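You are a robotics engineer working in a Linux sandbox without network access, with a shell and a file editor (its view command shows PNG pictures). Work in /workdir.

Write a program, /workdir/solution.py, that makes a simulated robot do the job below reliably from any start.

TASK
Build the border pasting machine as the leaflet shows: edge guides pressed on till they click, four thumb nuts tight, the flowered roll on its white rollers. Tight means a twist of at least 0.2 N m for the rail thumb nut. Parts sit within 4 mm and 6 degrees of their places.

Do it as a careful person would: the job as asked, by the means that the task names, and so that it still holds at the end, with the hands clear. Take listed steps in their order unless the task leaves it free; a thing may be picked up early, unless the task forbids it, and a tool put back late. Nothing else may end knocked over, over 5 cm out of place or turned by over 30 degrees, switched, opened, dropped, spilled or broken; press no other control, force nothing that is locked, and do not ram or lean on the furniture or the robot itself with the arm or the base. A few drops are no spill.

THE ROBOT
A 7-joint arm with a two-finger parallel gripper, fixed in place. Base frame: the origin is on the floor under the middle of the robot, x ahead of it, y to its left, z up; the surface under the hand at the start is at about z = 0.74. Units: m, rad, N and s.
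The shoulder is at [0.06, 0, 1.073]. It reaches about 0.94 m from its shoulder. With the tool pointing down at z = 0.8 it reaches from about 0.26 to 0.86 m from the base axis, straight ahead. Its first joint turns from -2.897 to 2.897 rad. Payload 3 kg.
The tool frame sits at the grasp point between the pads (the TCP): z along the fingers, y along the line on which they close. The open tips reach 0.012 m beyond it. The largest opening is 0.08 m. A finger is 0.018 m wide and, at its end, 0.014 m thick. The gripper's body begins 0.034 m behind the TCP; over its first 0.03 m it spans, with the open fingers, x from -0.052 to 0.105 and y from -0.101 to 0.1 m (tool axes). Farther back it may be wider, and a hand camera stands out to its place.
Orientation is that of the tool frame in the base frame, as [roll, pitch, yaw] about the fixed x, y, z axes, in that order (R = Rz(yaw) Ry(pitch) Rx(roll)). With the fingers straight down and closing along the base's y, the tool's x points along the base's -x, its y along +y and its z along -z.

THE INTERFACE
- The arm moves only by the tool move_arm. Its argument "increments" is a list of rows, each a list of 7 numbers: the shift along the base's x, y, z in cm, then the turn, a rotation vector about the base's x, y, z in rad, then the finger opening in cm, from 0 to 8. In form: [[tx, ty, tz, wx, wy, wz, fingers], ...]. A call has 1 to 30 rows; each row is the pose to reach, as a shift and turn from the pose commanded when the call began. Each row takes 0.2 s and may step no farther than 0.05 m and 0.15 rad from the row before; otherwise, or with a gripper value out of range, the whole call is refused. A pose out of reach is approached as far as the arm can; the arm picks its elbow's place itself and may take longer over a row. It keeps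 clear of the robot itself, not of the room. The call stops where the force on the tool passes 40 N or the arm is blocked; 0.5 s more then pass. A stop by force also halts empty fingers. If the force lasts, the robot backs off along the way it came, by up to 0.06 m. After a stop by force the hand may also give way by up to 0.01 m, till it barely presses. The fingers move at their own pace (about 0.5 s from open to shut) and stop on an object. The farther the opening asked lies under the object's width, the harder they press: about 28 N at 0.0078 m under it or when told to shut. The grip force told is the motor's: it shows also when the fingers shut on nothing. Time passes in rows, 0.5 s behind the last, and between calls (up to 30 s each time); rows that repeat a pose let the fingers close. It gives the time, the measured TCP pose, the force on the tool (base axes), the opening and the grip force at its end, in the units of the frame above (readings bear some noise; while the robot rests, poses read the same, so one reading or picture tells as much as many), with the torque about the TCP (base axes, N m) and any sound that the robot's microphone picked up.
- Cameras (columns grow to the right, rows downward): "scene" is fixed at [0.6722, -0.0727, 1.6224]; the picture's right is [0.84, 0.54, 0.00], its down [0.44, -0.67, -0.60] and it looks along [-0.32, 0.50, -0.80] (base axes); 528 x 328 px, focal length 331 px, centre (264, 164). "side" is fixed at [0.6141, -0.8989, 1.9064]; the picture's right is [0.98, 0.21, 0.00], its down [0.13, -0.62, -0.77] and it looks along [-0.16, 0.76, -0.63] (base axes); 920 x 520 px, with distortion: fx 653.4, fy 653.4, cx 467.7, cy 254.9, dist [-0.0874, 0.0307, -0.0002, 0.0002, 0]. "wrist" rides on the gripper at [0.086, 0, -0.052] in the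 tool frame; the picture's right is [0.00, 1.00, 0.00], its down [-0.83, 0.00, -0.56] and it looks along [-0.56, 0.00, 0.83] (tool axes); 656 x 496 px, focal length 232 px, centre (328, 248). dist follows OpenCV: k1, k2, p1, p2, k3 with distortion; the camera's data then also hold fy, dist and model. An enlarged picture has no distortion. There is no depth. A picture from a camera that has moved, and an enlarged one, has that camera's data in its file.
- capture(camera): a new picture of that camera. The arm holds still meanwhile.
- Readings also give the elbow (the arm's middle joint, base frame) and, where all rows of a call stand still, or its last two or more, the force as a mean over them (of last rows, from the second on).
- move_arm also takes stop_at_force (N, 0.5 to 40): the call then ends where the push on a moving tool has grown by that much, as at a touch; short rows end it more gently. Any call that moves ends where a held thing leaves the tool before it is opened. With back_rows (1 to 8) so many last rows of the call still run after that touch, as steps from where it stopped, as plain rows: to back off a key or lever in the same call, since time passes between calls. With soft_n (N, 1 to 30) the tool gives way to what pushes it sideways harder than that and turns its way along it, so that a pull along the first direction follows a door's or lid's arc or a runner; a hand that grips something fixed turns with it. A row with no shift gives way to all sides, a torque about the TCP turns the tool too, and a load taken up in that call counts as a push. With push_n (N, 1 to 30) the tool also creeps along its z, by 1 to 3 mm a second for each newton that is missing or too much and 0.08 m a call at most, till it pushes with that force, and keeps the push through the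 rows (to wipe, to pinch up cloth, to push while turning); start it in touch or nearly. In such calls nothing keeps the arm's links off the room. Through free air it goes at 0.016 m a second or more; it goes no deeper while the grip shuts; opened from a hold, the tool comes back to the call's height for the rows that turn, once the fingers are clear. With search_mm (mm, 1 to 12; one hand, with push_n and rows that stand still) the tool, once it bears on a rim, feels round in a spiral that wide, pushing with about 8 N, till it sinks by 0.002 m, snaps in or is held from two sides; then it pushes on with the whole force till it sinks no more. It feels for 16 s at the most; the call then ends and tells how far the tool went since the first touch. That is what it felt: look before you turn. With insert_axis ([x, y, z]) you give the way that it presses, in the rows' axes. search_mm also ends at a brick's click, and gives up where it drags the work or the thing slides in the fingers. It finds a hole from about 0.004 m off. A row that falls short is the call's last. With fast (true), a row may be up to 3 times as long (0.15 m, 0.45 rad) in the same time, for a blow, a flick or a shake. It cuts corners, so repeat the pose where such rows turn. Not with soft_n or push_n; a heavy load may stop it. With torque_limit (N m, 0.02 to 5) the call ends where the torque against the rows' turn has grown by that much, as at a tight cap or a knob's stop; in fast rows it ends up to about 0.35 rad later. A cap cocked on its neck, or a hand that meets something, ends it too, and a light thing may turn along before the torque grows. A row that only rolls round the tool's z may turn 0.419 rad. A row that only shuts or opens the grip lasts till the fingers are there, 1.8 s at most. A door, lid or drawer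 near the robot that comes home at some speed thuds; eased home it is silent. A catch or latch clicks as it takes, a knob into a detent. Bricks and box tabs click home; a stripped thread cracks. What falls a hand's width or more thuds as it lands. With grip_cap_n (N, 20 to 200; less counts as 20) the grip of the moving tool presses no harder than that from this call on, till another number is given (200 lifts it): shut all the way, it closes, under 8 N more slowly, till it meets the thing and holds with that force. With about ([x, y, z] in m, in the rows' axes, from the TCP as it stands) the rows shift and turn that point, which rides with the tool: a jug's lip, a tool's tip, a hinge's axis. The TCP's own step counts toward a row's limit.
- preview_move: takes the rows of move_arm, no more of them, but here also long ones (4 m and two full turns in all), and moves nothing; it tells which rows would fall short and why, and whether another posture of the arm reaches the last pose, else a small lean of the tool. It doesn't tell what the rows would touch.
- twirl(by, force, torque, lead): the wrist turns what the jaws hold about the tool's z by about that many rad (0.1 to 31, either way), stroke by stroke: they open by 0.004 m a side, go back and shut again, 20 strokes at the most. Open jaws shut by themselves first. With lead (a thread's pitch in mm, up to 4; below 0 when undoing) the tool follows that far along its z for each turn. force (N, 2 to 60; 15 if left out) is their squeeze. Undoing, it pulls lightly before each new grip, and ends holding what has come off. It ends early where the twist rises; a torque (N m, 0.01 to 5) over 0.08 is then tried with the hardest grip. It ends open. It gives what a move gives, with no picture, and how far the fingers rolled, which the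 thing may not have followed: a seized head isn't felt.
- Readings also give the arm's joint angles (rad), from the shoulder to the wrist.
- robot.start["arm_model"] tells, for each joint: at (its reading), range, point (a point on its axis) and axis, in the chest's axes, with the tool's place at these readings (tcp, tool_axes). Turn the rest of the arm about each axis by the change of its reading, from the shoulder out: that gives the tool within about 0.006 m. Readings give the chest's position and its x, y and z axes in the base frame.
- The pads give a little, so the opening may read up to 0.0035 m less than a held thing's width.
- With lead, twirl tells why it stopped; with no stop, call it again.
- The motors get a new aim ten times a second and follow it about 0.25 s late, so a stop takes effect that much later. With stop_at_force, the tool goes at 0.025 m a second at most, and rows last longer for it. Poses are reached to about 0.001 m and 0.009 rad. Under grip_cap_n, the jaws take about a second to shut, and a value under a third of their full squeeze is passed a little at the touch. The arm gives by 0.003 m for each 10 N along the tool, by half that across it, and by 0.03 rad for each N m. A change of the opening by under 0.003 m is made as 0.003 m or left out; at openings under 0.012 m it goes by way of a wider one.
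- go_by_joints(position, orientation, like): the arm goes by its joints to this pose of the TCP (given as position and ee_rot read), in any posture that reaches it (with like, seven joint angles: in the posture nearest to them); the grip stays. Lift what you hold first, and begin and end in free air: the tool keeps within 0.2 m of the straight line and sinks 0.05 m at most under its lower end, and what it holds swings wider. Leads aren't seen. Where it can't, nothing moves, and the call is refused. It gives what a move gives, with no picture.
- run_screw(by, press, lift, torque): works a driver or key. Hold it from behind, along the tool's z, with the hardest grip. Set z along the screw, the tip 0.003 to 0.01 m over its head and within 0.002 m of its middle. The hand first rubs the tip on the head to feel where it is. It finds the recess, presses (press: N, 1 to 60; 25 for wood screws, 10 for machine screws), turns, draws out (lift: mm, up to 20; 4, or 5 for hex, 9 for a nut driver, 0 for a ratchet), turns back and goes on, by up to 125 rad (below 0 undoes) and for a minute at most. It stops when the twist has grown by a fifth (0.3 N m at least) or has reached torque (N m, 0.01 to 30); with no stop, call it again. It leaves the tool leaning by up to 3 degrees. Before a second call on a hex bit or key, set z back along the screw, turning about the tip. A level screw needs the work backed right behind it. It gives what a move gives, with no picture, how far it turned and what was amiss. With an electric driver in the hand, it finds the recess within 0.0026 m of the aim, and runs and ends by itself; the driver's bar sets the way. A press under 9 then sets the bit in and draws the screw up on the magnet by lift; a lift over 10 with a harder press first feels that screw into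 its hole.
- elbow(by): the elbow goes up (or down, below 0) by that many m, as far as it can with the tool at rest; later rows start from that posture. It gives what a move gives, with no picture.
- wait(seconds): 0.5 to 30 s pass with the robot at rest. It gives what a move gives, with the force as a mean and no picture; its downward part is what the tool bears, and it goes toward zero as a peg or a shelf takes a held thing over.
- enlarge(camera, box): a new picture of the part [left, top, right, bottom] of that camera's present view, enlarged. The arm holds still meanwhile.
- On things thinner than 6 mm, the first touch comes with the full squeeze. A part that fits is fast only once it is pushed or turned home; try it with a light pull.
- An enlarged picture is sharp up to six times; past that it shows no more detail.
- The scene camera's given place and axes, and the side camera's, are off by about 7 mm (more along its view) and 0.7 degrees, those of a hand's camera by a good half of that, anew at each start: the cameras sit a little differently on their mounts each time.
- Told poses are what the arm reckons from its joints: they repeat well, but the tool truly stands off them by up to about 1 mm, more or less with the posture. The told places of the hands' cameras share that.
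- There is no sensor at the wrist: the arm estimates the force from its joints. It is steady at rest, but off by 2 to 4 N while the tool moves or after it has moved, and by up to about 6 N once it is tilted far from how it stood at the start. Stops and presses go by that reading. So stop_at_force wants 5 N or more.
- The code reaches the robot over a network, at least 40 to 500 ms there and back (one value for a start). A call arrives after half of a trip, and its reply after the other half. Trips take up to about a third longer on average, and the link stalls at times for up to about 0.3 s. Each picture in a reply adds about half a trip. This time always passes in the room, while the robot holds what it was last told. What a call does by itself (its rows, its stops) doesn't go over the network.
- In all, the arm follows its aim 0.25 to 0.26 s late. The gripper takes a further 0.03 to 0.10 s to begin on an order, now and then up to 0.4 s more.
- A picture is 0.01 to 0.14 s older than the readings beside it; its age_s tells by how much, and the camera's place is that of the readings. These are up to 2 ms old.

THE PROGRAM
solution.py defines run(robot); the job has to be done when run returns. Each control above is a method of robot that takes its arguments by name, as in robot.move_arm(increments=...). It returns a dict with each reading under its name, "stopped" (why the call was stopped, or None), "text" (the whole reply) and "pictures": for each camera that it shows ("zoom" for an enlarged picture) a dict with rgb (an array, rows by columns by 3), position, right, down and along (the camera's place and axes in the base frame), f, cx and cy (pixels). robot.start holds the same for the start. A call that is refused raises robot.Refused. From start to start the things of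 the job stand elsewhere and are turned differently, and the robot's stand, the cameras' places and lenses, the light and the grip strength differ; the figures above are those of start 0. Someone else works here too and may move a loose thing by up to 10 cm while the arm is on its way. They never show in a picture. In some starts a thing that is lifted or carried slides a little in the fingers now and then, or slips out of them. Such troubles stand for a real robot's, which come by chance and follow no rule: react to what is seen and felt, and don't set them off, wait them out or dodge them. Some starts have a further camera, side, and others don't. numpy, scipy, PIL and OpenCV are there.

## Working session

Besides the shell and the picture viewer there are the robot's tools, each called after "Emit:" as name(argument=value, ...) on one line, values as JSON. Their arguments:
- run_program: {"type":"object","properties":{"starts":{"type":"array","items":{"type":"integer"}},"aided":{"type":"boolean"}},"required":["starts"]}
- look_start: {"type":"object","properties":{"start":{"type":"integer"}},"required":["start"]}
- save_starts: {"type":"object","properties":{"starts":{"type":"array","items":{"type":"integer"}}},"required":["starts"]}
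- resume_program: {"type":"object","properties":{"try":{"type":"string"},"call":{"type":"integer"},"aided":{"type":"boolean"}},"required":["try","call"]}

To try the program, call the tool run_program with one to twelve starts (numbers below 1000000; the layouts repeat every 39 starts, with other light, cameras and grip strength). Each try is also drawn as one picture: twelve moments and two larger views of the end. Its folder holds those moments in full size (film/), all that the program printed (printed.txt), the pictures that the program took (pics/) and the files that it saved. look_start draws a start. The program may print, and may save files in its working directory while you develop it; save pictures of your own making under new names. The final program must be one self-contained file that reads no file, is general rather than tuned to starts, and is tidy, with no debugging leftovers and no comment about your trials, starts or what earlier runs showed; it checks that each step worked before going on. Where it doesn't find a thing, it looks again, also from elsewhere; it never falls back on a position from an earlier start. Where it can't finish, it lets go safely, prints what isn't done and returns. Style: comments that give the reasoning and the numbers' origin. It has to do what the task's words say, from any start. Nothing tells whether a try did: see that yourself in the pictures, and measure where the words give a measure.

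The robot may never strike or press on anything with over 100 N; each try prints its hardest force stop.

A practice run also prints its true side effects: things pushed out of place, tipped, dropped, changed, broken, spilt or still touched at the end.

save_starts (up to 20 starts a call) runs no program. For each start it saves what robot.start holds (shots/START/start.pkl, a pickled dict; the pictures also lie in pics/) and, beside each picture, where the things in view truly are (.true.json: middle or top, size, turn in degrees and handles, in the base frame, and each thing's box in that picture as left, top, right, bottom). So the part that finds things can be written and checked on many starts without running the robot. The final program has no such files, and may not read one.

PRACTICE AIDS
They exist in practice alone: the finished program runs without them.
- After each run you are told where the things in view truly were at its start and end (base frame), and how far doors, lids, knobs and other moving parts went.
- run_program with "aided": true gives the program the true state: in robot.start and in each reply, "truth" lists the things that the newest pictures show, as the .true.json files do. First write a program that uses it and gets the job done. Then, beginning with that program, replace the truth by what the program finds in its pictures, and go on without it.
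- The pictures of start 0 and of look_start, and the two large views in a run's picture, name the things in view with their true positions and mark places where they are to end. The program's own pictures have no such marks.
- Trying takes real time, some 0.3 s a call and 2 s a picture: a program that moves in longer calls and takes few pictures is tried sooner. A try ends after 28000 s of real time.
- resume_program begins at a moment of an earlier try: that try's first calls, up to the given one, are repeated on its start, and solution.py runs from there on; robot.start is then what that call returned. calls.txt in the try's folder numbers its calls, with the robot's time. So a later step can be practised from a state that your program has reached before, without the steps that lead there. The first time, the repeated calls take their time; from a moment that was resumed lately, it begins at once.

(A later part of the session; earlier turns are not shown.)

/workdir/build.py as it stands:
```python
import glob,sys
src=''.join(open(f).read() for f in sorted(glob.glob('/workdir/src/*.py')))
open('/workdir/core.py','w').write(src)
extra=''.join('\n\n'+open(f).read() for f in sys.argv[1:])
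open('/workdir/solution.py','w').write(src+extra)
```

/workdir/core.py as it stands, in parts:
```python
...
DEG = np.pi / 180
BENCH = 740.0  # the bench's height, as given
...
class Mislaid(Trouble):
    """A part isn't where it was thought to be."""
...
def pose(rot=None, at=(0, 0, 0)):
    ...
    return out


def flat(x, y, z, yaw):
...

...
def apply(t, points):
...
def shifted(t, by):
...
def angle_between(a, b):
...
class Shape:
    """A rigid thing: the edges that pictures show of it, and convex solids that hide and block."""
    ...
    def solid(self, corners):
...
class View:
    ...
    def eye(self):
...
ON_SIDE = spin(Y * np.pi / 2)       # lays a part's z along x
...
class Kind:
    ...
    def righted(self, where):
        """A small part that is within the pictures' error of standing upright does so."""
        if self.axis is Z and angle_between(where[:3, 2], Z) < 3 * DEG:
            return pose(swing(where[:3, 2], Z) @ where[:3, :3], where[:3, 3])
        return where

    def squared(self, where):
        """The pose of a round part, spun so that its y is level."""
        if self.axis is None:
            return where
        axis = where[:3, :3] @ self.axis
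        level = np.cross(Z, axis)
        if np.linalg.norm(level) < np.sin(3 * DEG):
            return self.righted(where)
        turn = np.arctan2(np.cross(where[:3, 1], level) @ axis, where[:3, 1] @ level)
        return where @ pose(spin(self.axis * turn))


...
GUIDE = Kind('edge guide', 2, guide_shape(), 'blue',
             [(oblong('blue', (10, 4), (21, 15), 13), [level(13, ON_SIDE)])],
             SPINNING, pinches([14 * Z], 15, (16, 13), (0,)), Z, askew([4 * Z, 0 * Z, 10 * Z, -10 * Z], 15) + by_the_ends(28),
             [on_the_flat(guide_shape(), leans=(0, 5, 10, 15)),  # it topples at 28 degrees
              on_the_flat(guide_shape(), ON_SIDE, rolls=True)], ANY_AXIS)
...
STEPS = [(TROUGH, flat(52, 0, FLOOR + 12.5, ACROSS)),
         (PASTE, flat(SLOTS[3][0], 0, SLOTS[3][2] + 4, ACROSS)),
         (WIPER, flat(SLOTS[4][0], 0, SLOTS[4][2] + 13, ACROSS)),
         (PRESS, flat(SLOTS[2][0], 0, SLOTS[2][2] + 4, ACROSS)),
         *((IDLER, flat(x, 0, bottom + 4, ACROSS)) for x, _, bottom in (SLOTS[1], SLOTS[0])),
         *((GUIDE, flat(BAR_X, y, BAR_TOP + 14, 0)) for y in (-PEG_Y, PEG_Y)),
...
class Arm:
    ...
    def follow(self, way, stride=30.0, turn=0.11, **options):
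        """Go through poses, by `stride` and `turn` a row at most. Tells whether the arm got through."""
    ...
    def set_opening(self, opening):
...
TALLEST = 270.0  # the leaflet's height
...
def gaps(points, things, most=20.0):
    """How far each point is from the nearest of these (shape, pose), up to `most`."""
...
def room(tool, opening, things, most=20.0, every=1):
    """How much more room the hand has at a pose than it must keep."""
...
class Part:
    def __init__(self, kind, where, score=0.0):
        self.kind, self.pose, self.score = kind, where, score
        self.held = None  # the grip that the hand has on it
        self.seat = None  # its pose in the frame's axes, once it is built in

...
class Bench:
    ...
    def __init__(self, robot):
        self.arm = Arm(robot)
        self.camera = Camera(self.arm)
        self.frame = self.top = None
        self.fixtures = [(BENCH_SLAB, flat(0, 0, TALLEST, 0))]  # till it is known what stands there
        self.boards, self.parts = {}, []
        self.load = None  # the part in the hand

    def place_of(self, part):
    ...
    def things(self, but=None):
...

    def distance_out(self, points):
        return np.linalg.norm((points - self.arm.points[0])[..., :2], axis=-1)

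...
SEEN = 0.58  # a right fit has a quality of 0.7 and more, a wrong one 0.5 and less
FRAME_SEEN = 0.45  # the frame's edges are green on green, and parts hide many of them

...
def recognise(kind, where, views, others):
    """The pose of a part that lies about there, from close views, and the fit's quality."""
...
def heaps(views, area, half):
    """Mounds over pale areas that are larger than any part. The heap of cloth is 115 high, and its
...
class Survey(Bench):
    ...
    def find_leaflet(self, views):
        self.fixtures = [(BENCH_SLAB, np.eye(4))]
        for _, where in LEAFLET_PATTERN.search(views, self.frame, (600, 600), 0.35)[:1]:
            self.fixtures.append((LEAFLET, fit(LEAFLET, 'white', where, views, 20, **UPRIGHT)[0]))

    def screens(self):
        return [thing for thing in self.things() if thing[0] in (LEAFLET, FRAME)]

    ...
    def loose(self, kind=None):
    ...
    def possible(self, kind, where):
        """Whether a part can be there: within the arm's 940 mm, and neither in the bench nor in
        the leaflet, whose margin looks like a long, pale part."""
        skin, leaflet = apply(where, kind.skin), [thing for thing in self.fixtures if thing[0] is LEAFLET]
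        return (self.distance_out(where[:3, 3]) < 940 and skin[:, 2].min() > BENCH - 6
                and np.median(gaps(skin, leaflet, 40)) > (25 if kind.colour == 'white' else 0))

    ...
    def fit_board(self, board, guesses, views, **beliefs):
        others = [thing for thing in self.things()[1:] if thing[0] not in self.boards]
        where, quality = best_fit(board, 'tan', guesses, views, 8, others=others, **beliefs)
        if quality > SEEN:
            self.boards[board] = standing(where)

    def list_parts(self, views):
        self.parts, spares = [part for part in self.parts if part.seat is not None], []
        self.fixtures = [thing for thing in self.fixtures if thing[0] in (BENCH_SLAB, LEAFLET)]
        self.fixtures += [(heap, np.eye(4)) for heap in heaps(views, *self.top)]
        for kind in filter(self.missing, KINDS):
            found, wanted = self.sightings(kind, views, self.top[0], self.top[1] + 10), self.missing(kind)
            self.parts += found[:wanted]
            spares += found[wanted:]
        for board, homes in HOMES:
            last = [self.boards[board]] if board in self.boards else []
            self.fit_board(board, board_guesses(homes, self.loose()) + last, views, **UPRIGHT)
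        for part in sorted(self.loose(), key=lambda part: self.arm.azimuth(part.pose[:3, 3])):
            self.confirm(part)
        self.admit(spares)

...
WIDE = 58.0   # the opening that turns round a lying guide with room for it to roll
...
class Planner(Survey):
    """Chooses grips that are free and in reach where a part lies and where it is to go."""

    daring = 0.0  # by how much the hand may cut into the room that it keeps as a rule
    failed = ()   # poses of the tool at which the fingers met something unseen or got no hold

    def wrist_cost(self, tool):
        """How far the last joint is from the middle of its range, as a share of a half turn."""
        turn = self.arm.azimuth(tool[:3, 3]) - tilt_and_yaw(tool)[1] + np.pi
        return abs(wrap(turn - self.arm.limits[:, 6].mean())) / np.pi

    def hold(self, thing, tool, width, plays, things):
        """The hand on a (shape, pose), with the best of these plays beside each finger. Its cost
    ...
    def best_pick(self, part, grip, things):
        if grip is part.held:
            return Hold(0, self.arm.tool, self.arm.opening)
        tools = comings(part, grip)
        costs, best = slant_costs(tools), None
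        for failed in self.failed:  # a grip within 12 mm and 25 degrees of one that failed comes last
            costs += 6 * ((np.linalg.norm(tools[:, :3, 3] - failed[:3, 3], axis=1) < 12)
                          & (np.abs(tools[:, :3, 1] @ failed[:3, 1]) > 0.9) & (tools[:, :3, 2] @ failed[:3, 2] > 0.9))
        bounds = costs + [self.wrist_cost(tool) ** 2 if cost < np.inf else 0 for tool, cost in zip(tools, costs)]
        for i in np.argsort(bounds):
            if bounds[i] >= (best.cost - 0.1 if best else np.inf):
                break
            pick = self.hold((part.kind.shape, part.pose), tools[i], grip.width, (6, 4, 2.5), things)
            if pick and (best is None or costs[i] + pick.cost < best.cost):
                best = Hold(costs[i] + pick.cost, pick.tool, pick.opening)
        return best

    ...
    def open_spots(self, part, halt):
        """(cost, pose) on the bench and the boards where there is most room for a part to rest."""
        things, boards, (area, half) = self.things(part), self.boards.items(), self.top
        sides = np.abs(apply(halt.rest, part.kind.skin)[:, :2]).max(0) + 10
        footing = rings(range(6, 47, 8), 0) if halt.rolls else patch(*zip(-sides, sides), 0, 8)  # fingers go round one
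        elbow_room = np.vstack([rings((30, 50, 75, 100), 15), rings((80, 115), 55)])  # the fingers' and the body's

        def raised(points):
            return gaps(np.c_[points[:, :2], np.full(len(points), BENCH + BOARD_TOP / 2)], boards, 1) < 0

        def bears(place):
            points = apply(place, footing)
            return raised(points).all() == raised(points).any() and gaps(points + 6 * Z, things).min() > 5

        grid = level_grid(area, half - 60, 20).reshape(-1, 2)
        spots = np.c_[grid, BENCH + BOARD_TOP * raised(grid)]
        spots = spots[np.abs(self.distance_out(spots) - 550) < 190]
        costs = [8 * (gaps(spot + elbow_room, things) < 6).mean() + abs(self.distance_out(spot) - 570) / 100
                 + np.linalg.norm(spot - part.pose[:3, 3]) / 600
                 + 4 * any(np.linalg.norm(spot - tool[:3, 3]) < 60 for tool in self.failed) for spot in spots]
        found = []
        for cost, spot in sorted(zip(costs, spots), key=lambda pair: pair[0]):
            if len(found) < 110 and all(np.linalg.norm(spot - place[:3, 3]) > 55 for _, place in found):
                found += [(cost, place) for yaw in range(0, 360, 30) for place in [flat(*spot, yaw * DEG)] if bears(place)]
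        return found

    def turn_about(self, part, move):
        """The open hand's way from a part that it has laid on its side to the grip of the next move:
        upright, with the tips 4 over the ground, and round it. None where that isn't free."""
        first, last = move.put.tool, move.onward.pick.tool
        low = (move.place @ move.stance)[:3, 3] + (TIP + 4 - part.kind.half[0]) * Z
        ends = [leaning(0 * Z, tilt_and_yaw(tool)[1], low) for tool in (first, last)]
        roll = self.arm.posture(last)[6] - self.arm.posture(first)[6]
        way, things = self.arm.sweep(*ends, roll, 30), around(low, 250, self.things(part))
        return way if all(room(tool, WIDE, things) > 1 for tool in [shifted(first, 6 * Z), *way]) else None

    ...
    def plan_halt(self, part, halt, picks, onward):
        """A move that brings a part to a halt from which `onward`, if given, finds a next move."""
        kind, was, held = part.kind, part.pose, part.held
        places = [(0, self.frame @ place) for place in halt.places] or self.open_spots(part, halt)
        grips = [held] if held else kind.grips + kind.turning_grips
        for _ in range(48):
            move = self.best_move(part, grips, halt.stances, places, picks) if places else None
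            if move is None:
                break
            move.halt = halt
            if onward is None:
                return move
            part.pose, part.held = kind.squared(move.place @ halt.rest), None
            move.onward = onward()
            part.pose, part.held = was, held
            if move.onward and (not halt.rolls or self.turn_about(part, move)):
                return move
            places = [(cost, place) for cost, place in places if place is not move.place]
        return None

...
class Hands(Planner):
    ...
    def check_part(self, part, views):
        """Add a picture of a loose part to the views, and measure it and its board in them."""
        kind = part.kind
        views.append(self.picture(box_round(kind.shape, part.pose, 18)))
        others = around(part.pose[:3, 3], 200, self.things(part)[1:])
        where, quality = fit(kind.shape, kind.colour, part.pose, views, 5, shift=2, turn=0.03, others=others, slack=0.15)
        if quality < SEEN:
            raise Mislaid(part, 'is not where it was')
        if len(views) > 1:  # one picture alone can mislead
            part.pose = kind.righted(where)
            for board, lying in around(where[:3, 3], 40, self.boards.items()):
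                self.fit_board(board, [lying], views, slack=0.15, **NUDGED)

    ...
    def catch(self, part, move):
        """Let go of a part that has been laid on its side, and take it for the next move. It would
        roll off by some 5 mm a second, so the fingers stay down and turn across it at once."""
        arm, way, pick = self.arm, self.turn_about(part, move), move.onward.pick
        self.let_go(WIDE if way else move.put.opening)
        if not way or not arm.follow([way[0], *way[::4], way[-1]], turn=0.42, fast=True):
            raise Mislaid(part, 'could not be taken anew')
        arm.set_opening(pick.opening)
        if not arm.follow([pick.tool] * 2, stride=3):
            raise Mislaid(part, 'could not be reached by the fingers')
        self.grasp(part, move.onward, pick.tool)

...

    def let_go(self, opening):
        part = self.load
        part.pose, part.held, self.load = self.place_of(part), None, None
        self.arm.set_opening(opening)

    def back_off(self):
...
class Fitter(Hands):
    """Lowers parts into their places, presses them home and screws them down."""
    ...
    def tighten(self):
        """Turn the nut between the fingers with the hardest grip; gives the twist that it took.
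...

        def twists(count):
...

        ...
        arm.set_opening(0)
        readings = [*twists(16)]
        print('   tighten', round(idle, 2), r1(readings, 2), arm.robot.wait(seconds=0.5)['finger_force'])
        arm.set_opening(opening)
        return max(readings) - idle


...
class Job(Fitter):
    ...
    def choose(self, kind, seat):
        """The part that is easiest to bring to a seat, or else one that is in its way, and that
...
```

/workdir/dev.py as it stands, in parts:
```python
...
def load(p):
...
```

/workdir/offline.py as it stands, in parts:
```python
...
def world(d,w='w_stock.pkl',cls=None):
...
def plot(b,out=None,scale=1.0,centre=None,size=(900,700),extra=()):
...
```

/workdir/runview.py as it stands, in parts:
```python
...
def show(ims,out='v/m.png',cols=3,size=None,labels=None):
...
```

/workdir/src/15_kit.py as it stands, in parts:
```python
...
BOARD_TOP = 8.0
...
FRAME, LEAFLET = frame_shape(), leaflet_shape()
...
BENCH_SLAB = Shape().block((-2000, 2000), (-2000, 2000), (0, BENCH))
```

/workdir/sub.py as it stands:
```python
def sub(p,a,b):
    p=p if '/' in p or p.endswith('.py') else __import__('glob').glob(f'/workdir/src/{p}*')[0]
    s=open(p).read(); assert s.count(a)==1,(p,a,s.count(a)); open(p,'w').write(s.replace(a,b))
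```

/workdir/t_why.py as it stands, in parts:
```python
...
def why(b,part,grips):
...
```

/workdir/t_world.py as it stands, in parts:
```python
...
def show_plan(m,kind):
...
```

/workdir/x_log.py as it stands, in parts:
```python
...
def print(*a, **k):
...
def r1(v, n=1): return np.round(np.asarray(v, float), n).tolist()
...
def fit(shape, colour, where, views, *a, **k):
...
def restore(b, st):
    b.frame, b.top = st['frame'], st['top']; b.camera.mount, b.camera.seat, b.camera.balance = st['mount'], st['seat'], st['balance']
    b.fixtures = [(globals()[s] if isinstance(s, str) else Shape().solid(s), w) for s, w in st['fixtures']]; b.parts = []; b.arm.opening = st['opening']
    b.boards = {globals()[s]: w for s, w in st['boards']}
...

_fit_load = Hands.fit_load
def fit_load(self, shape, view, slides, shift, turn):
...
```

```bash
cd /workdir && python build.py x_log.py x_run.py && cat > t_40.py <<'EOF'
from t_why import *
d='027_start40'
R=Run(d); b=world(d,'w_7.pkl',Job)
g=b.loose(GUIDE)[0]
views=[R(447),R(450)]
w,q=recognise(GUIDE,pose(ON_SIDE,(259,780,748)),views,[]); g.pose=GUIDE.squared(w); print(q,r1(g.pose,2))
ims=[plot(b,scale=1.5,centre=g.pose[:3,3])]
why(b,g,GUIDE.grips+GUIDE.turning_grips)
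for sh,wh in b.fixtures[2:]: print(r1(sh.solids[0][0],0))
for p in b.loose(): print(p.kind.name,r1(p.pose[:3,3],0))
show(ims+[R.raw(n) for n in sorted(R.files) if 400<n<445][-5:],cols=3,size=(600,450))
EOF
python t_40.py
```

```text
0.8895651600689909 [[-0.0, 0.98, 0.18, 259.09], [0.0, 0.18, -0.98, 779.3], [-1.0, -0.0, -0.0, 747.84], [0.0, 0.0, 0.0, 1.0]]
    {'cloth': 75, 'flowered roll': 31} [(-1.8, 'cloth', 28, 10), (-2.1, 'cloth', 15, 14), (-3.0, 'cloth', 28, 10), (-3.2, 'cloth', 28, 10)]
[[266.0, 825.0, 740.0], [266.0, 842.0, 740.0], [243.0, 893.0, 740.0], [226.0, 910.0, 740.0], [116.0, 987.0, 740.0], [74.0, 1007.0, 740.0], [8.0, 942.0, 740.0], [-17.0, 883.0, 740.0], [59.0, 784.0, 740.0], [101.0, 747.0, 740.0], [195.0, 732.0, 740.0], [243.0, 786.0, 740.0], [169.0, 809.0, 844.0], [189.0, 828.0, 844.0], [181.0, 854.0, 844.0], [107.0, 911.0, 844.0], [88.0, 919.0, 844.0], [82.0, 880.0, 844.0], [121.0, 817.0, 844.0]]
rail [720.0, 200.0, 759.0]
rail [750.0, 230.0, 759.0]
flowered roll [372.0, 761.0, 774.0]
edge guide [259.0, 779.0, 748.0]
thumb nut [750.0, 358.0, 755.0]
thumb nut [695.0, 138.0, 755.0]
thumb nut [558.0, 242.0, 747.0]
thumb nut [603.0, 199.0, 751.0]
```

View /workdir/v/m.png

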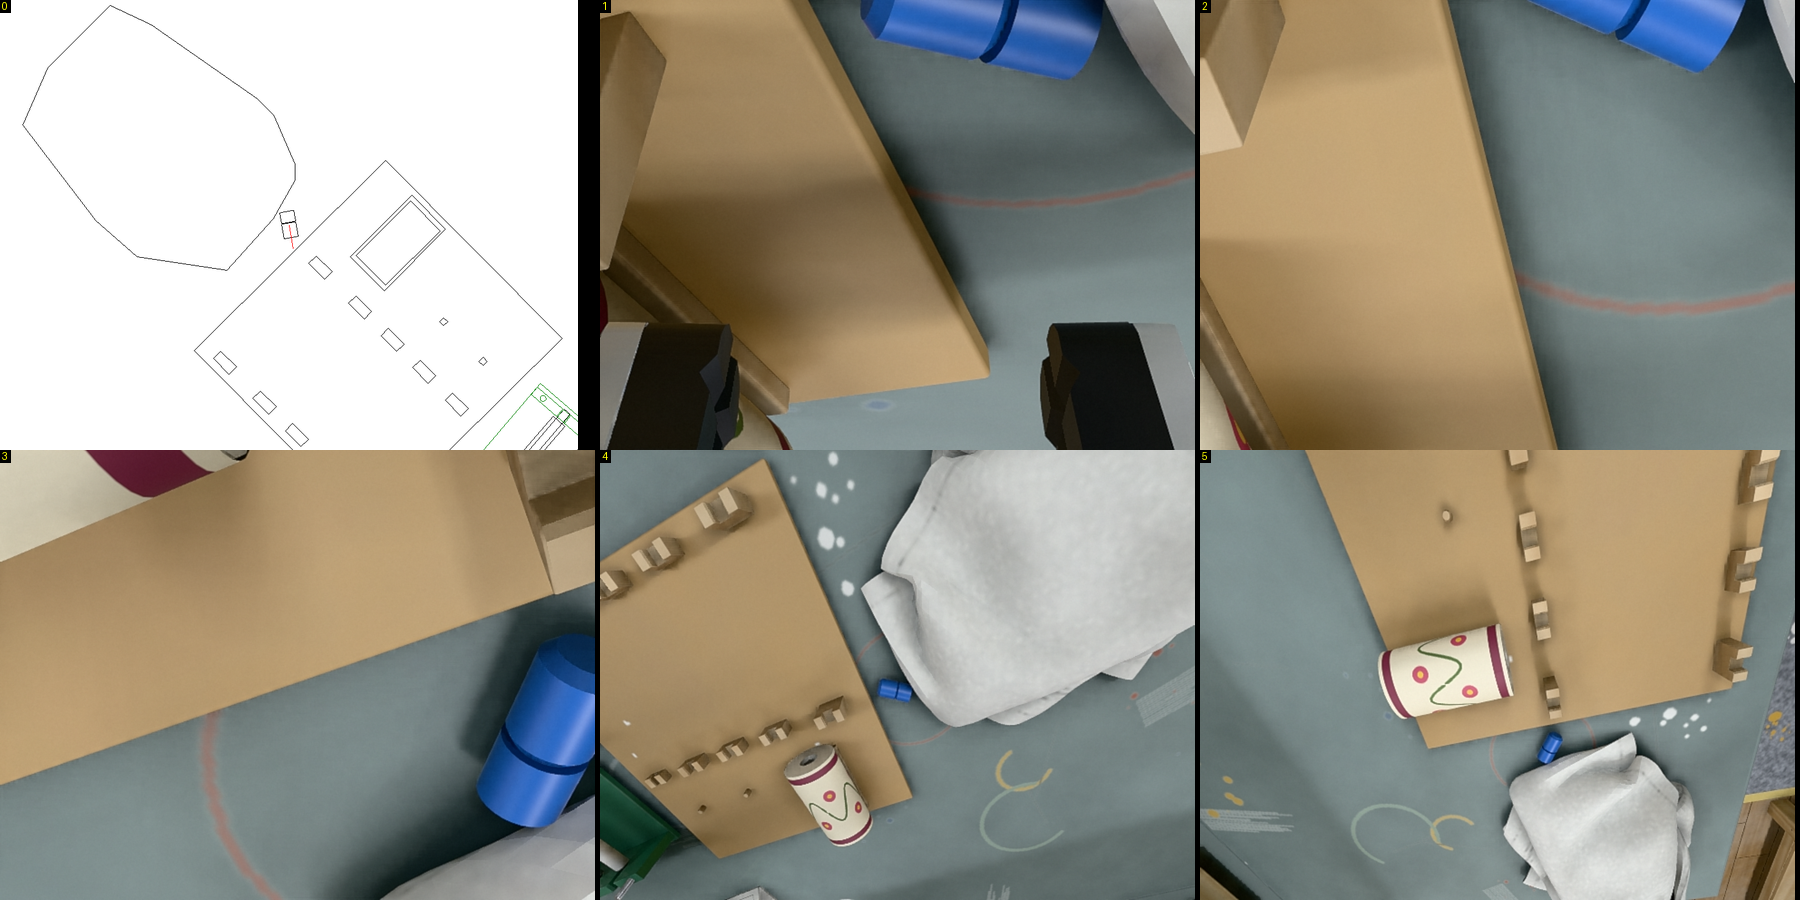

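```bash
cd /workdir
for s in 40 41 42 46 48 53; do echo "-- $s"; awk '/^== step/{k=$4} /learn$/{printf "%s:%s ", k, substr($3,3)}' runs/027_start$s/log.txt; echo; done; echo; grep -n -B14 -A8 'search_mm' runs/027_start41/log.txt | cut -c1-220; grep -n 'force' runs/027_start41/log.txt | grep -v "stop_at_force': 7" | cut -c1-220
```

```text
-- 40
trough:0.87 paste:0.78 wiper:0.84 press:0.61 white:0.84 white:0.84 edge:0.66 edge:0.88 edge:0.84 edge:0.85 
-- 41
trough:0.90 paste:0.81 wiper:0.89 press:0.61 white:0.83 white:0.83 edge:0.67 edge:0.82 edge:0.81 edge:0.83 edge:0.86 rail:0.93 rail:0.93 thumb:0.85 thumb:0.83 thumb:0.82 thumb:0.79 flowered:0.88 
-- 42
trough:0.90 paste:0.76 wiper:0.75 press:0.57 white:0.83 white:0.85 edge:0.80 edge:0.77 edge:0.72 edge:0.85 edge:0.73 edge:0.78 edge:0.83 rail:0.94 rail:0.94 thumb:0.82 thumb:0.80 thumb:0.81 thumb:0.70 thumb:0.84 thumb:0.81 flowered:0.88 
-- 46
trough:0.85 paste:0.74 wiper:0.88 press:0.63 white:0.85 white:0.85 edge:0.80 edge:0.85 edge:0.78 edge:0.86 edge:0.64 edge:0.82 edge:0.84 rail:0.93 rail:0.94 thumb:0.81 thumb:0.84 thumb:0.81 thumb:0.82 thumb:0.82 flowered:0.89 
-- 48
trough:0.89 paste:0.81 wiper:0.76 press:0.70 white:0.88 white:0.89 edge:0.87 edge:0.82 edge:0.88 edge:0.89 edge:0.85 edge:0.88 edge:0.82 rail:0.94 rail:0.94 thumb:0.85 thumb:0.83 thumb:0.85 thumb:0.87 thumb:0.85 flowered:0.89 
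-- 53
trough:0.85 paste:0.79 wiper:0.84 press:0.61 white:0.86 white:0.86 edge:0.88 edge:0.80 edge:0.35 edge:0.75 rail:0.92 rail:0.93 thumb:0.80 thumb:0.80 thumb:0.81 thumb:0.80 flowered:0.87 

220-   tighten -0.01 [0.24, 0.02, 0.21, 0.08, 0.1, 0.02, 0.15, 0.2, 0.4, 0.38, 0.43, 0.35, 0.21, 0.14, 0.28, 0.18] 30.7
221-   fit fit_frame green pic699 n=2 q=0.78 d=[-0.9, -0.3, -0.0] r=[-0.0, -0.0, 0.6]
222-   fit check_seat brass pic699 n=2 q=0.91 d=[-0.2, -0.1, 0.8] r=[-0.3, -0.2, -0.0]
223-== step 12 thumb nut from call 699
224-thumb nut g0.0 [0.6 x0 y0 o37] [0.0 x0 y0 o33] seat daring 0.0 call 699 1s at [481.0, 293.0, 756.0]
225-   fit check_part brass pic702 n=1 q=0.74 d=[0.0, 0.5, -0.3] r=[1.6, -0.4, 0.0]
226-   fit check_part brass pic705 n=2 q=0.82 d=[0.1, 0.3, -0.4] r=[-0.1, -0.0, 0.0]
227-   board [0.4, -0.1, -0.1]
228-   grip pic710 q=0.82 d=[0.2, -0.2, -0.2] r=[0.0, 0.2, -0.0] w=24.8 learn
229-   grip pic713 q=0.86 d=[0.0, -0.0, -0.0] r=[0.0, 0.0, 0.0] w=24.8 imprint
230-   fit fit_frame green pic716 n=1 q=0.71 d=[0.4, 1.3, 0.3] r=[0.0, -0.0, -0.6]
231-   fit fit_frame green pic719 n=2 q=0.72 d=[-0.1, -0.2, 0.2] r=[0.1, 0.0, -0.0]
232-   grip pic721 q=0.89 d=[-0.0, -0.0, 0.0] r=[0.0, -0.0, 0.0] w=24.8 imprint
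233-   #723 move_arm rows=15 {'stop_at_force': 7.0} t=1861 z=853.2 F=[0.4, -0.7, -0.8] w=24.8 q3=0.44 stopped in row 7: the force on the tool changed by as much as was asked; the commanded pos 
234:   #724 move_arm rows=3 {'push_n': 8, 'search_mm': 3, 'insert_axis': [0, 0, -1]} t=1865 z=842.7 F=[1.7, 0.8, -0.4] w=24.8 q3=0.43 stopped in row 3: it sank and bears again, or is held from two sides; the commanded po
235-   lowered [0.5, -1.4, 6.5] F [1.7, 0.8, -0.4]
236-   #726 twirl rows=0 {'by': 31, 'lead': 1.0, 'torque': 0.25} t=1930 z=839.2 F=[0.3, -0.6, -1.0] w=38.8 q3=-0.63  ['mean force: [0.29, -0.44, -1.17]', 'fingers rolled: 19.373', 'strokes: 7']
237-   #727 twirl rows=0 {'by': 31, 'lead': 1.0, 'torque': 0.25} t=1999 z=835.8 F=[0.1, -0.2, -1.8] w=38.8 q3=-0.18  ['mean force: [0.07, -0.16, -1.78]', 'fingers rolled: 15.673', 'strokes: 7']
238-   #728 twirl rows=0 {'by': 31, 'lead': 1.0, 'torque': 0.25} t=2022 z=836.1 F=[0.9, 0.1, -0.8] w=38.8 q3=0.23 the twist at the wrist rose to the torque asked for ['mean force: [0.95, 0.2, -0.93]', 'fingers rolled: 1.
239-   tighten -0.0 [0.29, 0.11, 0.22, 0.29, 0.19, 0.01, 0.15, 0.05, 0.19, 0.13, 0.1, 0.33, 0.47, 0.32, 0.37, 0.39] 30.8
240-   fit fit_frame green pic760 n=2 q=0.73 d=[-1.2, -1.5, 0.1] r=[0.1, -0.0, 0.1]
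241-   fit check_seat brass pic760 n=2 q=0.86 d=[-0.0, -0.2, 0.5] r=[0.0, 0.9, -0.0]
242-== step 13 thumb nut from call 760
199:   #605 twirl rows=0 {'by': 31, 'lead': 1.0, 'torque': 0.25} t=1429 z=841.5 F=[0.3, 0.7, -1.0] w=38.8 q3=-0.37  ['mean force: [0.31, 0.62, -1.71]', 'fingers rolled: 18.85', 'strokes: 7']
200:   #606 twirl rows=0 {'by': 31, 'lead': 1.0, 'torque': 0.25} t=1489 z=837.8 F=[0.6, 0.9, -1.1] w=38.8 q3=-0.38  ['mean force: [0.58, 0.99, -1.07]', 'fingers rolled: 15.708', 'strokes: 6']
201:   #607 twirl rows=0 {'by': 31, 'lead': 1.0, 'torque': 0.25} t=1522 z=836.9 F=[1.7, -0.2, -1.8] w=38.8 q3=0.23 the twist at the wrist rose to the torque asked for ['mean force: [1.86, -0.25, -1.83]', 'fingers rolled:
217:   #665 twirl rows=0 {'by': 31, 'lead': 1.0, 'torque': 0.25} t=1680 z=841.2 F=[0.6, 0.0, -0.4] w=38.8 q3=-0.10  ['mean force: [0.51, 0.4, -0.74]', 'fingers rolled: 18.5', 'strokes: 7']
218:   #666 twirl rows=0 {'by': 31, 'lead': 1.0, 'torque': 0.25} t=1750 z=838.9 F=[1.5, -0.2, -0.5] w=38.8 q3=-0.08  ['mean force: [1.47, -0.18, -0.66]', 'fingers rolled: 18.85', 'strokes: 7']
219:   #667 twirl rows=0 {'by': 31, 'lead': 1.0, 'torque': 0.25} t=1770 z=839.1 F=[2.3, 0.1, -1.4] w=38.8 q3=0.37 the twist at the wrist rose to the torque asked for ['mean force: [2.26, 0.04, -1.36]', 'fingers rolled: 0
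236:   #726 twirl rows=0 {'by': 31, 'lead': 1.0, 'torque': 0.25} t=1930 z=839.2 F=[0.3, -0.6, -1.0] w=38.8 q3=-0.63  ['mean force: [0.29, -0.44, -1.17]', 'fingers rolled: 19.373', 'strokes: 7']
237:   #727 twirl rows=0 {'by': 31, 'lead': 1.0, 'torque': 0.25} t=1999 z=835.8 F=[0.1, -0.2, -1.8] w=38.8 q3=-0.18  ['mean force: [0.07, -0.16, -1.78]', 'fingers rolled: 15.673', 'strokes: 7']
238:   #728 twirl rows=0 {'by': 31, 'lead': 1.0, 'torque': 0.25} t=2022 z=836.1 F=[0.9, 0.1, -0.8] w=38.8 q3=0.23 the twist at the wrist rose to the torque asked for ['mean force: [0.95, 0.2, -0.93]', 'fingers rolled: 1.
254:   #786 twirl rows=0 {'by': 31, 'lead': 1.0, 'torque': 0.25} t=2176 z=841.0 F=[0.3, -0.9, -1.4] w=38.8 q3=-0.15  ['mean force: [0.27, -1.2, -1.51]', 'fingers rolled: 18.85', 'strokes: 7']
255:   #787 twirl rows=0 {'by': 31, 'lead': 1.0, 'torque': 0.25} t=2236 z=838.5 F=[0.5, -0.3, -1.1] w=38.8 q3=-0.14  ['mean force: [0.35, -0.59, -1.47]', 'fingers rolled: 15.708', 'strokes: 6']
256:   #788 twirl rows=0 {'by': 31, 'lead': 1.0, 'torque': 0.25} t=2291 z=838.6 F=[0.4, 0.2, -2.0] w=38.4 q3=0.37 the twist at the wrist rose to the torque asked for ['mean force: [0.33, 0.16, -2.03]', 'fingers rolled: 7
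265:   #830 move_arm rows=3 {} t=2363 z=774.9 F=[0.7, -1.0, 0.6] w=49.2 q3=0.77 stopped in row 1: the force on the tool passed its limit at 40 N (the readings are from af 
```

```bash
cd /workdir && grep -i -n 'cloth\|sheet\|rag\|drape' shots/1/pics/000_scene.true.json | head; python - <<'EOF'
import json,glob
for s in (1,0,10):
    for f in glob.glob(f'/workdir/shots/{s}/pics/*true.json')[:1]:
        t=json.load(open(f)); t=t if isinstance(t,list) else t.get('things',t)
        for x in t: 
            if not any(k in x['name'] for k in ('nut','guide','roller','rail')): print(s,{k:v for k,v in x.items() if k not in('box',)})
EOF
```

```text
1 {'name': 'pasting machine frame', 'centre': [0.586, 0.485, 0.789], 'size': [0.256, 0.16, 0.099], 'yaw': -42.0, 'tilt': 0, 'foot_top_z': [0.74, 0.839]}
1 {'name': 'wiper bar', 'centre': [0.384, 0.545, 0.764], 'size': [0.01, 0.159, 0.026], 'yaw': -45.0, 'tilt': 0, 'foot_top_z': [0.751, 0.777]}
1 {'name': 'flowered border roll', 'centre': [0.372, 0.762, 0.773], 'size': [0.05, 0.05, 0.09], 'yaw': -45.0, 'tilt': 90, 'foot_top_z': [0.748, 0.798]}
1 {'name': 'paste trough', 'centre': [0.854, 0.291, 0.76], 'size': [0.102, 0.126, 0.025], 'yaw': 9.0, 'tilt': 0, 'foot_top_z': [0.748, 0.773]}
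0 {'name': 'pasting machine frame', 'centre': [0.293, 0.471, 0.789], 'size': [0.256, 0.16, 0.099], 'yaw': -155.0, 'tilt': 0, 'foot_top_z': [0.74, 0.839]}
0 {'name': 'wiper bar', 'centre': [0.134, 0.586, 0.764], 'size': [0.01, 0.159, 0.026], 'yaw': -48.0, 'tilt': 0, 'foot_top_z': [0.751, 0.777]}
0 {'name': 'flowered border roll', 'centre': [0.134, 0.804, 0.773], 'size': [0.05, 0.05, 0.09], 'yaw': -48.0, 'tilt': 90, 'foot_top_z': [0.748, 0.798]}
0 {'name': 'paste trough', 'centre': [0.628, 0.282, 0.76], 'size': [0.102, 0.126, 0.025], 'yaw': 103.0, 'tilt': 0, 'foot_top_z': [0.748, 0.773]}
10 {'name': 'pasting machine frame', 'centre': [0.492, 0.444, 0.789], 'size': [0.256, 0.16, 0.099], 'yaw': 75.0, 'tilt': 0, 'foot_top_z': [0.74, 0.839]}
10 {'name': 'wiper bar', 'centre': [0.294, 0.542, 0.764], 'size': [0.01, 0.159, 0.026], 'yaw': -43.0, 'tilt': 0, 'foot_top_z': [0.751, 0.777]}
10 {'name': 'flowered border roll', 'centre': [0.274, 0.758, 0.773], 'size': [0.05, 0.05, 0.09], 'yaw': -43.0, 'tilt': 90, 'foot_top_z': [0.748, 0.798]}
10 {'name': 'paste trough', 'centre': [0.831, 0.311, 0.76], 'size': [0.102, 0.126, 0.025], 'yaw': 113.0, 'tilt': 0, 'foot_top_z': [0.748, 0.773]}
```

```bash
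cd /workdir && sed -n 258,290p runs/027_start41/log.txt | cut -c1-240; sed -n 820,836p runs/027_start41/calls.txt | cut -c1-260; ls runs/027_start41 | head -30
```

```text
   fit fit_frame green pic820 n=2 q=0.73 d=[-0.2, 0.1, 0.0] r=[0.1, 0.1, -0.5]
   fit check_seat brass pic820 n=2 q=0.86 d=[0.2, -0.6, 0.5] r=[-0.4, 0.2, 0.0]
== step 14 flowered roll from call 820
flowered roll g0.8 [2.5 x15 y8 o58] [0.2 x0 y8 o58] seat daring 0.0 call 820 2s at [205.0, 830.0, 775.0]
   fit check_part white pic824 n=1 q=0.92 d=[0.5, 0.4, -0.2] r=[-0.0, 0.1, -0.1]
   fit check_part white pic827 n=2 q=0.93 d=[0.6, 0.5, -0.3] r=[-0.2, 0.2, -0.1]
   board [-1.8, -2.8, -0.1]
   #830 move_arm rows=3 {} t=2363 z=774.9 F=[0.7, -1.0, 0.6] w=49.2 q3=0.77 stopped in row 1: the force on the tool passed its limit at 40 N (the readings are from af 
   grip pic832 q=0.88 d=[0.1, 0.3, 0.6] r=[0.0, -0.2, -0.1] w=50.0 learn
   grip pic835 q=0.92 d=[-0.0, 0.1, 0.0] r=[0.0, 0.1, -0.0] w=49.2 imprint
   fit fit_frame green pic839 n=1 q=0.79 d=[0.2, -1.1, -0.1] r=[-0.0, -0.0, -0.1]
   fit fit_frame green pic842 n=2 q=0.77 d=[-0.0, -0.1, -0.0] r=[-0.0, -0.0, 0.0]
   grip pic844 q=0.88 d=[0.1, 0.0, -0.0] r=[-0.0, 0.0, 0.1] w=49.2 imprint
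   lowered [0.0, 0.6, 1.5] F [-0.8, -0.1, 0.3]
   fit fit_frame green pic854 n=2 q=0.82 d=[-0.2, -0.1, 0.1] r=[0.0, -0.0, -0.0]
   fit check_seat white pic854 n=2 q=0.88 d=[0.4, 0.8, 0.8] r=[0.2, -0.2, 0.0]
The machine is built.
calls 855 real 3181 s
820 2336.8 s enlarge
821 2345.1 s move_arm
822 2349.8 s move_arm
823 2351.3 s wait
824 2351.8 s enlarge
825 2354.7 s move_arm
826 2356.2 s wait
827 2356.6 s enlarge
828 2358.4 s move_arm
829 2362.1 s move_arm
830 2363.4 s move_arm
831 2364.9 s wait
832 2365.4 s enlarge
833 2367.2 s move_arm
834 2368.7 s wait
835 2369.2 s enlarge
836 2376.4 s move_arm
calls.txt
film
film.png
log.txt
pics
printed.txt
solution.py
tools.pkl
w_1.pkl
w_10.pkl
w_11.pkl
w_12.pkl
w_13.pkl
w_14.pkl
w_2.pkl
w_3.pkl
w_4.pkl
w_5.pkl
w_6.pkl
w_7.pkl
w_8.pkl
w_9.pkl
w_stock.pkl
```

```bash
cd /workdir && cat > e1.py <<'EOF'
from sub import sub
# A
sub('45',"FRAME_SEEN = 0.45 ","WELL_SEEN = 0.72  # short of this, a shadow's edge may have passed for a part's\nFRAME_SEEN = 0.45 ")
sub('60',"""        if quality > SEEN:
            grip.tool, grip.imprint""","""        if quality > WELL_SEEN:
            grip.tool, grip.imprint""")
# B
sub('28',"angle_between(where[:3, 2], Z) < 3 * DEG","angle_between(where[:3, 2], Z) < 8 * DEG")
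sub('28',"""        if self.axis is None:
            return where
        axis = where[:3, :3] @ self.axis
        level = np.cross(Z, axis)
        if np.linalg.norm(level) < np.sin(3 * DEG):
            return self.righted(where)
        turn = np.arctan2(np.cross(where[:3, 1], level) @ axis, where[:3, 1] @ level)""",
"""        if self.axis is None:
            return where
        where = self.righted(where)
        axis = where[:3, :3] @ self.axis
        across = np.cross(Z, axis)
        if np.linalg.norm(across) < np.sin(3 * DEG):
            return where
        turn = np.arctan2(np.cross(where[:3, 1], across) @ axis, where[:3, 1] @ across)""")
# B, E
sub('60',"""        where, quality = fit(kind.shape, kind.colour, part.pose, views, 5, shift=2, turn=0.03, others=others, slack=0.15)
        if quality < SEEN:
            raise Mislaid(part, 'is not where it was')
        if len(views) > 1:  # one picture alone can mislead
""","""        turn = 0.002 if kind.axis is Z and angle_between(part.pose[:3, 2], Z) < DEG else 0.03  # upright is upright
        where, quality = fit(kind.shape, kind.colour, part.pose, views, 5, shift=2, turn=turn, others=others, slack=0.15)
        if quality < SEEN - 0.1 * (len(views) == 1):  # in the first picture it lies in the hand's shadow
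            raise Mislaid(part, 'is not where it was')
        if len(views) > 1:  # one picture alone can mislead
""")
# C
sub('40',"""        self.seat = None  # its""","""        self.laid_by = None  # in a plan, the tool's pose that has just laid it on its side
        self.seat = None  # its""")
sub('50',"""        bounds = costs + [""","""        if part.laid_by is not None:  # it rolls, which leaves no time for a half turn of the hand
            costs[tools[:, :3, 1] @ part.laid_by[:3, 1] < -0.3] = np.inf
        bounds = costs + [""")
sub('50',"""            part.pose, part.held = kind.squared(move.place @ halt.rest), None
            move.onward = onward()
            part.pose, part.held = was, held
""","""            part.pose, part.held = kind.squared(move.place @ halt.rest), None
            part.laid_by = move.put.tool if halt.rolls else None
            move.onward = onward()
            part.pose, part.held, part.laid_by = was
""")
sub('50',"""        kind, was, held = part.kind, part.pose, part.held
""","""        kind, was = part.kind, (part.pose, part.held, part.laid_by)
""")
sub('50',"grips = [held] if held else kind.grips + kind.turning_grips","grips = [part.held] if part.held else kind.grips + kind.turning_grips")
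sub('50',"upright, with the tips 4 over the ground, and round it. None where that isn't free.","upright, with the tips 4 over the ground, and round it. None where that is long or not free.")
sub('50',"""        return way if all(room(tool, WIDE, things) > 1 for tool in [shifted(first, 6 * Z), *way]) else None""",
"""        free = all(room(tool, WIDE, things) > 1 for tool in [shifted(first, 6 * Z), *way])
        return way if free and abs(roll) < 140 * DEG else None""")
sub('60',"""        self.let_go(WIDE if way else move.put.opening)
        if not way or not arm.follow([way[0], *way[::4], way[-1]], turn=0.42, fast=True):
            raise Mislaid(part, 'could not be taken anew')
""","""        self.let_go(WIDE if way else move.put.opening, [*way[::4], way[-1]] if way else [])
        if not way or arm.stopped:
            raise Mislaid(part, 'could not be taken anew')
""")
sub('60',"""    def let_go(self, opening):
        part = self.load
        part.pose, part.held, self.load = self.place_of(part), None, None
        self.arm.set_opening(opening)
""","""    def let_go(self, opening, way=()):
        \"\"\"Open the fingers and, where a way is given, go along it at once.\"\"\"
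        arm, part = self.arm, self.load
        part.pose, part.held, self.load = self.place_of(part), None, None
        if way:
            arm.opening = opening
            arm.follow([arm.aim, arm.aim, *way], turn=0.42, fast=True)
        else:
            arm.set_opening(opening)
""")
# D
sub('45',"""        \"\"\"Whether a part can be there: within the arm's 940 mm, and neither in the bench nor in
        the leaflet, whose margin looks like a long, pale part.\"\"\"
        skin, leaflet = apply(where, kind.skin), [thing for thing in self.fixtures if thing[0] is LEAFLET]
        return (self.distance_out(where[:3, 3]) < 940 and skin[:, 2].min() > BENCH - 6
""","""        \"\"\"Whether a part can be there: within the arm's 940 mm, and neither in the ground nor in
        the leaflet, whose margin looks like a long, pale part.\"\"\"
        skin, leaflet = apply(where, kind.skin), self.furniture[1:]
        return (self.distance_out(where[:3, 3]) < 940 and (skin[:, 2] - self.ground(skin)).min() > -6
""")
sub('40',"""    def distance_out(self, points):""","""    def ground(self, points):
        \"\"\"The height of the bench, or of a board on it, under these points.\"\"\"
        inside = np.c_[points[:, :2], np.full(len(points), BENCH + BOARD_TOP / 2)]
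        return BENCH + BOARD_TOP * (gaps(inside, self.boards.items(), 1) < 0)

    def distance_out(self, points):""")
sub('50',"""        things, boards, (area, half) = self.things(part), self.boards.items(), self.top
""","""        things, (area, half) = self.things(part), self.top
""")
sub('50',"""        def raised(points):
            return gaps(np.c_[points[:, :2], np.full(len(points), BENCH + BOARD_TOP / 2)], boards, 1) < 0

""","")
sub('50',"return raised(points).all() == raised(points).any() and gaps","return np.ptp(self.ground(points)) == 0 and gaps")
sub('50',"spots = np.c_[grid, BENCH + BOARD_TOP * raised(grid)]","spots = np.c_[grid, self.ground(grid)]")
# F
sub('40',"""        self.fixtures = [(BENCH_SLAB, flat(0, 0, TALLEST, 0))]  # till it is known what stands there
        self.boards, self.parts = {}, []
        self.load = None  # the part in the hand
""","""        self.furniture = [(BENCH_SLAB, flat(0, 0, TALLEST, 0))]  # till it is known what stands there
        self.heaps, self.boards, self.parts = [], {}, []
        self.load = None  # the part in the hand
        self.daring = 0.0  # by how much the hand may cut into the room that it keeps as a rule

    @property
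    def fixtures(self):
        \"\"\"The heaps' outlines are rough and err on the large side, so daring takes most off them.\"\"\"
        return [*self.furniture, *((heap, level(-10 * self.daring)) for heap in self.heaps)]
""")
sub('50',"""    daring = 0.0  # by how much the hand may cut into the room that it keeps as a rule
    failed = ()   #""","""    failed = ()  #""")
sub('45',"        self.fixtures = [(BENCH_SLAB, np.eye(4))]","        self.furniture = [(BENCH_SLAB, np.eye(4))]")
sub('45',"self.fixtures.append((LEAFLET","self.furniture.append((LEAFLET")
sub('45',"""        self.fixtures = [thing for thing in self.fixtures if thing[0] in (BENCH_SLAB, LEAFLET)]
        self.fixtures += [(heap, np.eye(4)) for heap in heaps(views, *self.top)]
""","""        self.heaps = list(heaps(views, *self.top))
""")
sub('45',"        return [thing for thing in self.things() if thing[0] in (LEAFLET, FRAME)]","        return [*self.furniture[1:], (FRAME, self.frame)]")
sub('70',"""        print('   tighten', round(idle, 2), r1(readings, 2), arm.robot.wait(seconds=0.5)['finger_force'])
""","")
sub('70',"""        readings = [*twists(16)]
        arm.set_opening(opening)
        return max(readings) - idle""","""        most = max(twists(16))
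        arm.set_opening(opening)
        return most - idle""")
s=open('x_log.py').read()
s=s.replace("""    b.fixtures = [(globals()[s] if isinstance(s, str) else Shape().solid(s), w) for s, w in st['fixtures']]; b.parts""","""    b.furniture = [(globals()[s], w) for s, w in st['fixtures'] if isinstance(s, str)]; b.heaps = [Shape().solid(s) for s, w in st['fixtures'] if not isinstance(s, str)]; b.parts""")
s+='''_tighten = Fitter.tighten
def tighten(self):
    seen, note = [], self.arm.note
    def spy(reply): seen.append(reply['moment'][2]); return note(reply)
    self.arm.note = spy
    try: t = _tighten(self)
    finally: del self.arm.note
    print('   tighten', round(float(np.mean(seen[1:6])), 2), r1(seen[7:-1], 2), 'gives', round(t, 2)); return t
Fitter.tighten = tighten
'''
open('x_log.py','w').write(s)
EOF
python e1.py && python build.py x_log.py x_run.py && cat digest.py && grep -n "_tighten\|_lower" x_log.py | head -3 && sed -i 's/^_fit_load = Hands/_check_grip = 0\n_fit_load = Hands/' x_log.py && (timeout 550 python t_world.py 1 3 7 9 10 14 2>&1 | tail -20)
```

```text
import sys,glob,re
"""python digest.py RUN-prefix : troubles and weakest fits per start"""
for d in sorted(glob.glob(f'/workdir/runs/{sys.argv[1]}*'),key=lambda d:int(d.split('start')[1])):
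    try: L=open(d+'/log.txt').read().splitlines()
    except OSError: print(d,'no log'); continue
    q={}; step=''; out=[]; tw=[]; ff=''
    for l in L:
        m=re.match(r'   fit (\w+) (\w+) pic(\d+) n=(\d) q=([\d.]+)',l)
        if m and m[1]!='recognise': q.setdefault(m[1],[]).append((float(m[5]),m[2],m[3]))
        m=re.match(r'   grip pic(\d+) q=([\d.]+) d=(\[.*?\]) r=(\[.*?\])',l)
        if m:
            q.setdefault('grip',[]).append((float(m[2]),step,m[1]))
            if max(map(abs,eval(m[3])))>2.5 or max(map(abs,eval(m[4])))>5: out.append(f'  s{step} slid'+l[7:])
        if l.startswith('== step'): step=l.split()[2]
        elif l.startswith('   stock'): stock=l[8:].split('mount')[0]
        elif l.startswith('   tighten'):
            m=re.match(r'   tighten (\S+) (\[.*\]) (\S+)',l); tw.append(round(max(eval(m[2]))-float(m[1]),2)); ff=m[3]
        elif 'search_mm' in l: out.append(f'  s{step} search')
        elif 'heard' in l and 'snap' not in l: out.append(f'  s{step} '+l.split()[0]+l[l.index("['"):][:60])
        elif not l.startswith(' ') and (': ' in l or 'daring 0.0' not in l) and not l.startswith(('calls','The machine')): out.append(f'  s{step} '+l[:150])
    print(d.split('/')[-1],L[-2][:24] if len(L)>1 else '',L[-1][:30],'|',stock if 'stock' in dir() else '','grip',ff,'tw',tw)
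    print('   minq',{k:min(v) for k,v in q.items()})
    n=int(sys.argv[2]) if len(sys.argv)>2 else 8
    for l in out[:n]: print(l)
    if len(out)>n: print('  ...',len(out)-n,'more')
76:_tighten = Fitter.tighten
81:    try: t = _tighten(self)
1 r656 d 0  g1.0w28 [1.2 x-1 y10 o36]->[0.0 x0 y0 o36]h1 g1.0w15 [5.3 x0 y-30 o20]->[0.1 x0 y55 o23]h0 17s
1 r825 d 0  g1.0w28 [2.9 x0 y-20 o36]->[0.0 x0 y0 o36]h1 g1.0w15 [5.3 x0 y-30 o20]->[0.1 x0 y55 o23]h0 11s
3 r790 d 0  g2.0w15 [3.5 x0 y-21 o20]->[0.4 x2 y60 o23]h0 1s
   away: flowered roll  g0.0w50 [1.7 x-15 y0 o62]->[0.0 x0 y0 o58]h0
3 r837 d 0  g3.1w15 [2.4 x0 y9 o23]->[0.4 x0 y10 o23]h1 g2.4w15 [2.0 x0 y-10 o27]->[0.4 x3 y65 o23]h0 13s
7 r770 d 0  g1.0w15 [0.1 x0 y1 o27]->[0.0 x0 y0 o23]h1 g3.4w15 [4.6 x0 y30 o20]->[0.1 x3 y-45 o23]h0 4s
   away: flowered roll  g0.0w50 [1.2 x-10 y0 o62]->[0.0 x0 y0 o58]h0
7 r862 d 0  g4.1w28 [3.1 x0 y-20 o36]->[0.0 x0 y0 o36]h1 g3.4w15 [3.2 x0 y-10 o27]->[0.4 x3 y65 o23]h0 20s
9 r500 d 1.6  g3.4w15 [4.3 x10 y-10 o20]->[0.0 x0 y-10 o23]h1 g2.0w15 [7.5 x0 y50 o20]->[0.0 x1 y-35 o23]h0 8s
   away: flowered roll  g0.0w50 [0.2 x0 y0 o62]->[0.0 x0 y0 o58]h0
9 r817 d 0  g2.0w15 [2.2 x10 y1 o20]->[0.0 x0 y0 o23]h1 g3.4w15 [4.1 x0 y30 o20]->[0.1 x0 y-45 o23]h0 13s
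10 r800 d 0  g1.0w15 [3.6 x0 y-21 o27]->[0.4 x0 y60 o23]h0 1s
10 r818 d 0  g5.8w28 [3.1 x0 y-10 o40]->[0.0 x0 y0 o36]h1 g2.0w15 [4.5 x0 y-30 o27]->[0.0 x0 y55 o23]h0 4s
14 r760 d 0  g0.0w15 [1.5 x0 y1 o23]->[1.3 x0 y55 o23]h0 1s
14 r822 d 0  g2.0w15 [4.2 x0 y-31 o23]->[0.1 x0 y55 o23]h0 1s
```

```bash
cd /workdir && cat > t_40.py <<'EOF'
from t_why import *
d='027_start40'
R=Run(d); b=world(d,'w_7.pkl',Job)
g=b.loose(GUIDE)[0]
w,q=recognise(GUIDE,pose(ON_SIDE,(259,780,748)),[R(447),R(450)],[]); g.pose=GUIDE.squared(w)
for k in range(3):
    t=time.time(); p,m=b.choose(GUIDE,STEPS[7][1]); print(p.kind.name,b.daring,show_plan(m,p.kind),time.time()-t)
    if p is g: break
    p.pose=m.place@m.stance
EOF
python t_40.py
```

```text
edge guide 0.8  g4.4w28 [3.7 x0 y-10 o33]->[0.0 x0 y0 o36]h1 g2.0w15 [4.9 x0 y-30 o27]->[0.0 x0 y55 o23]h0 6.339104652404785
```

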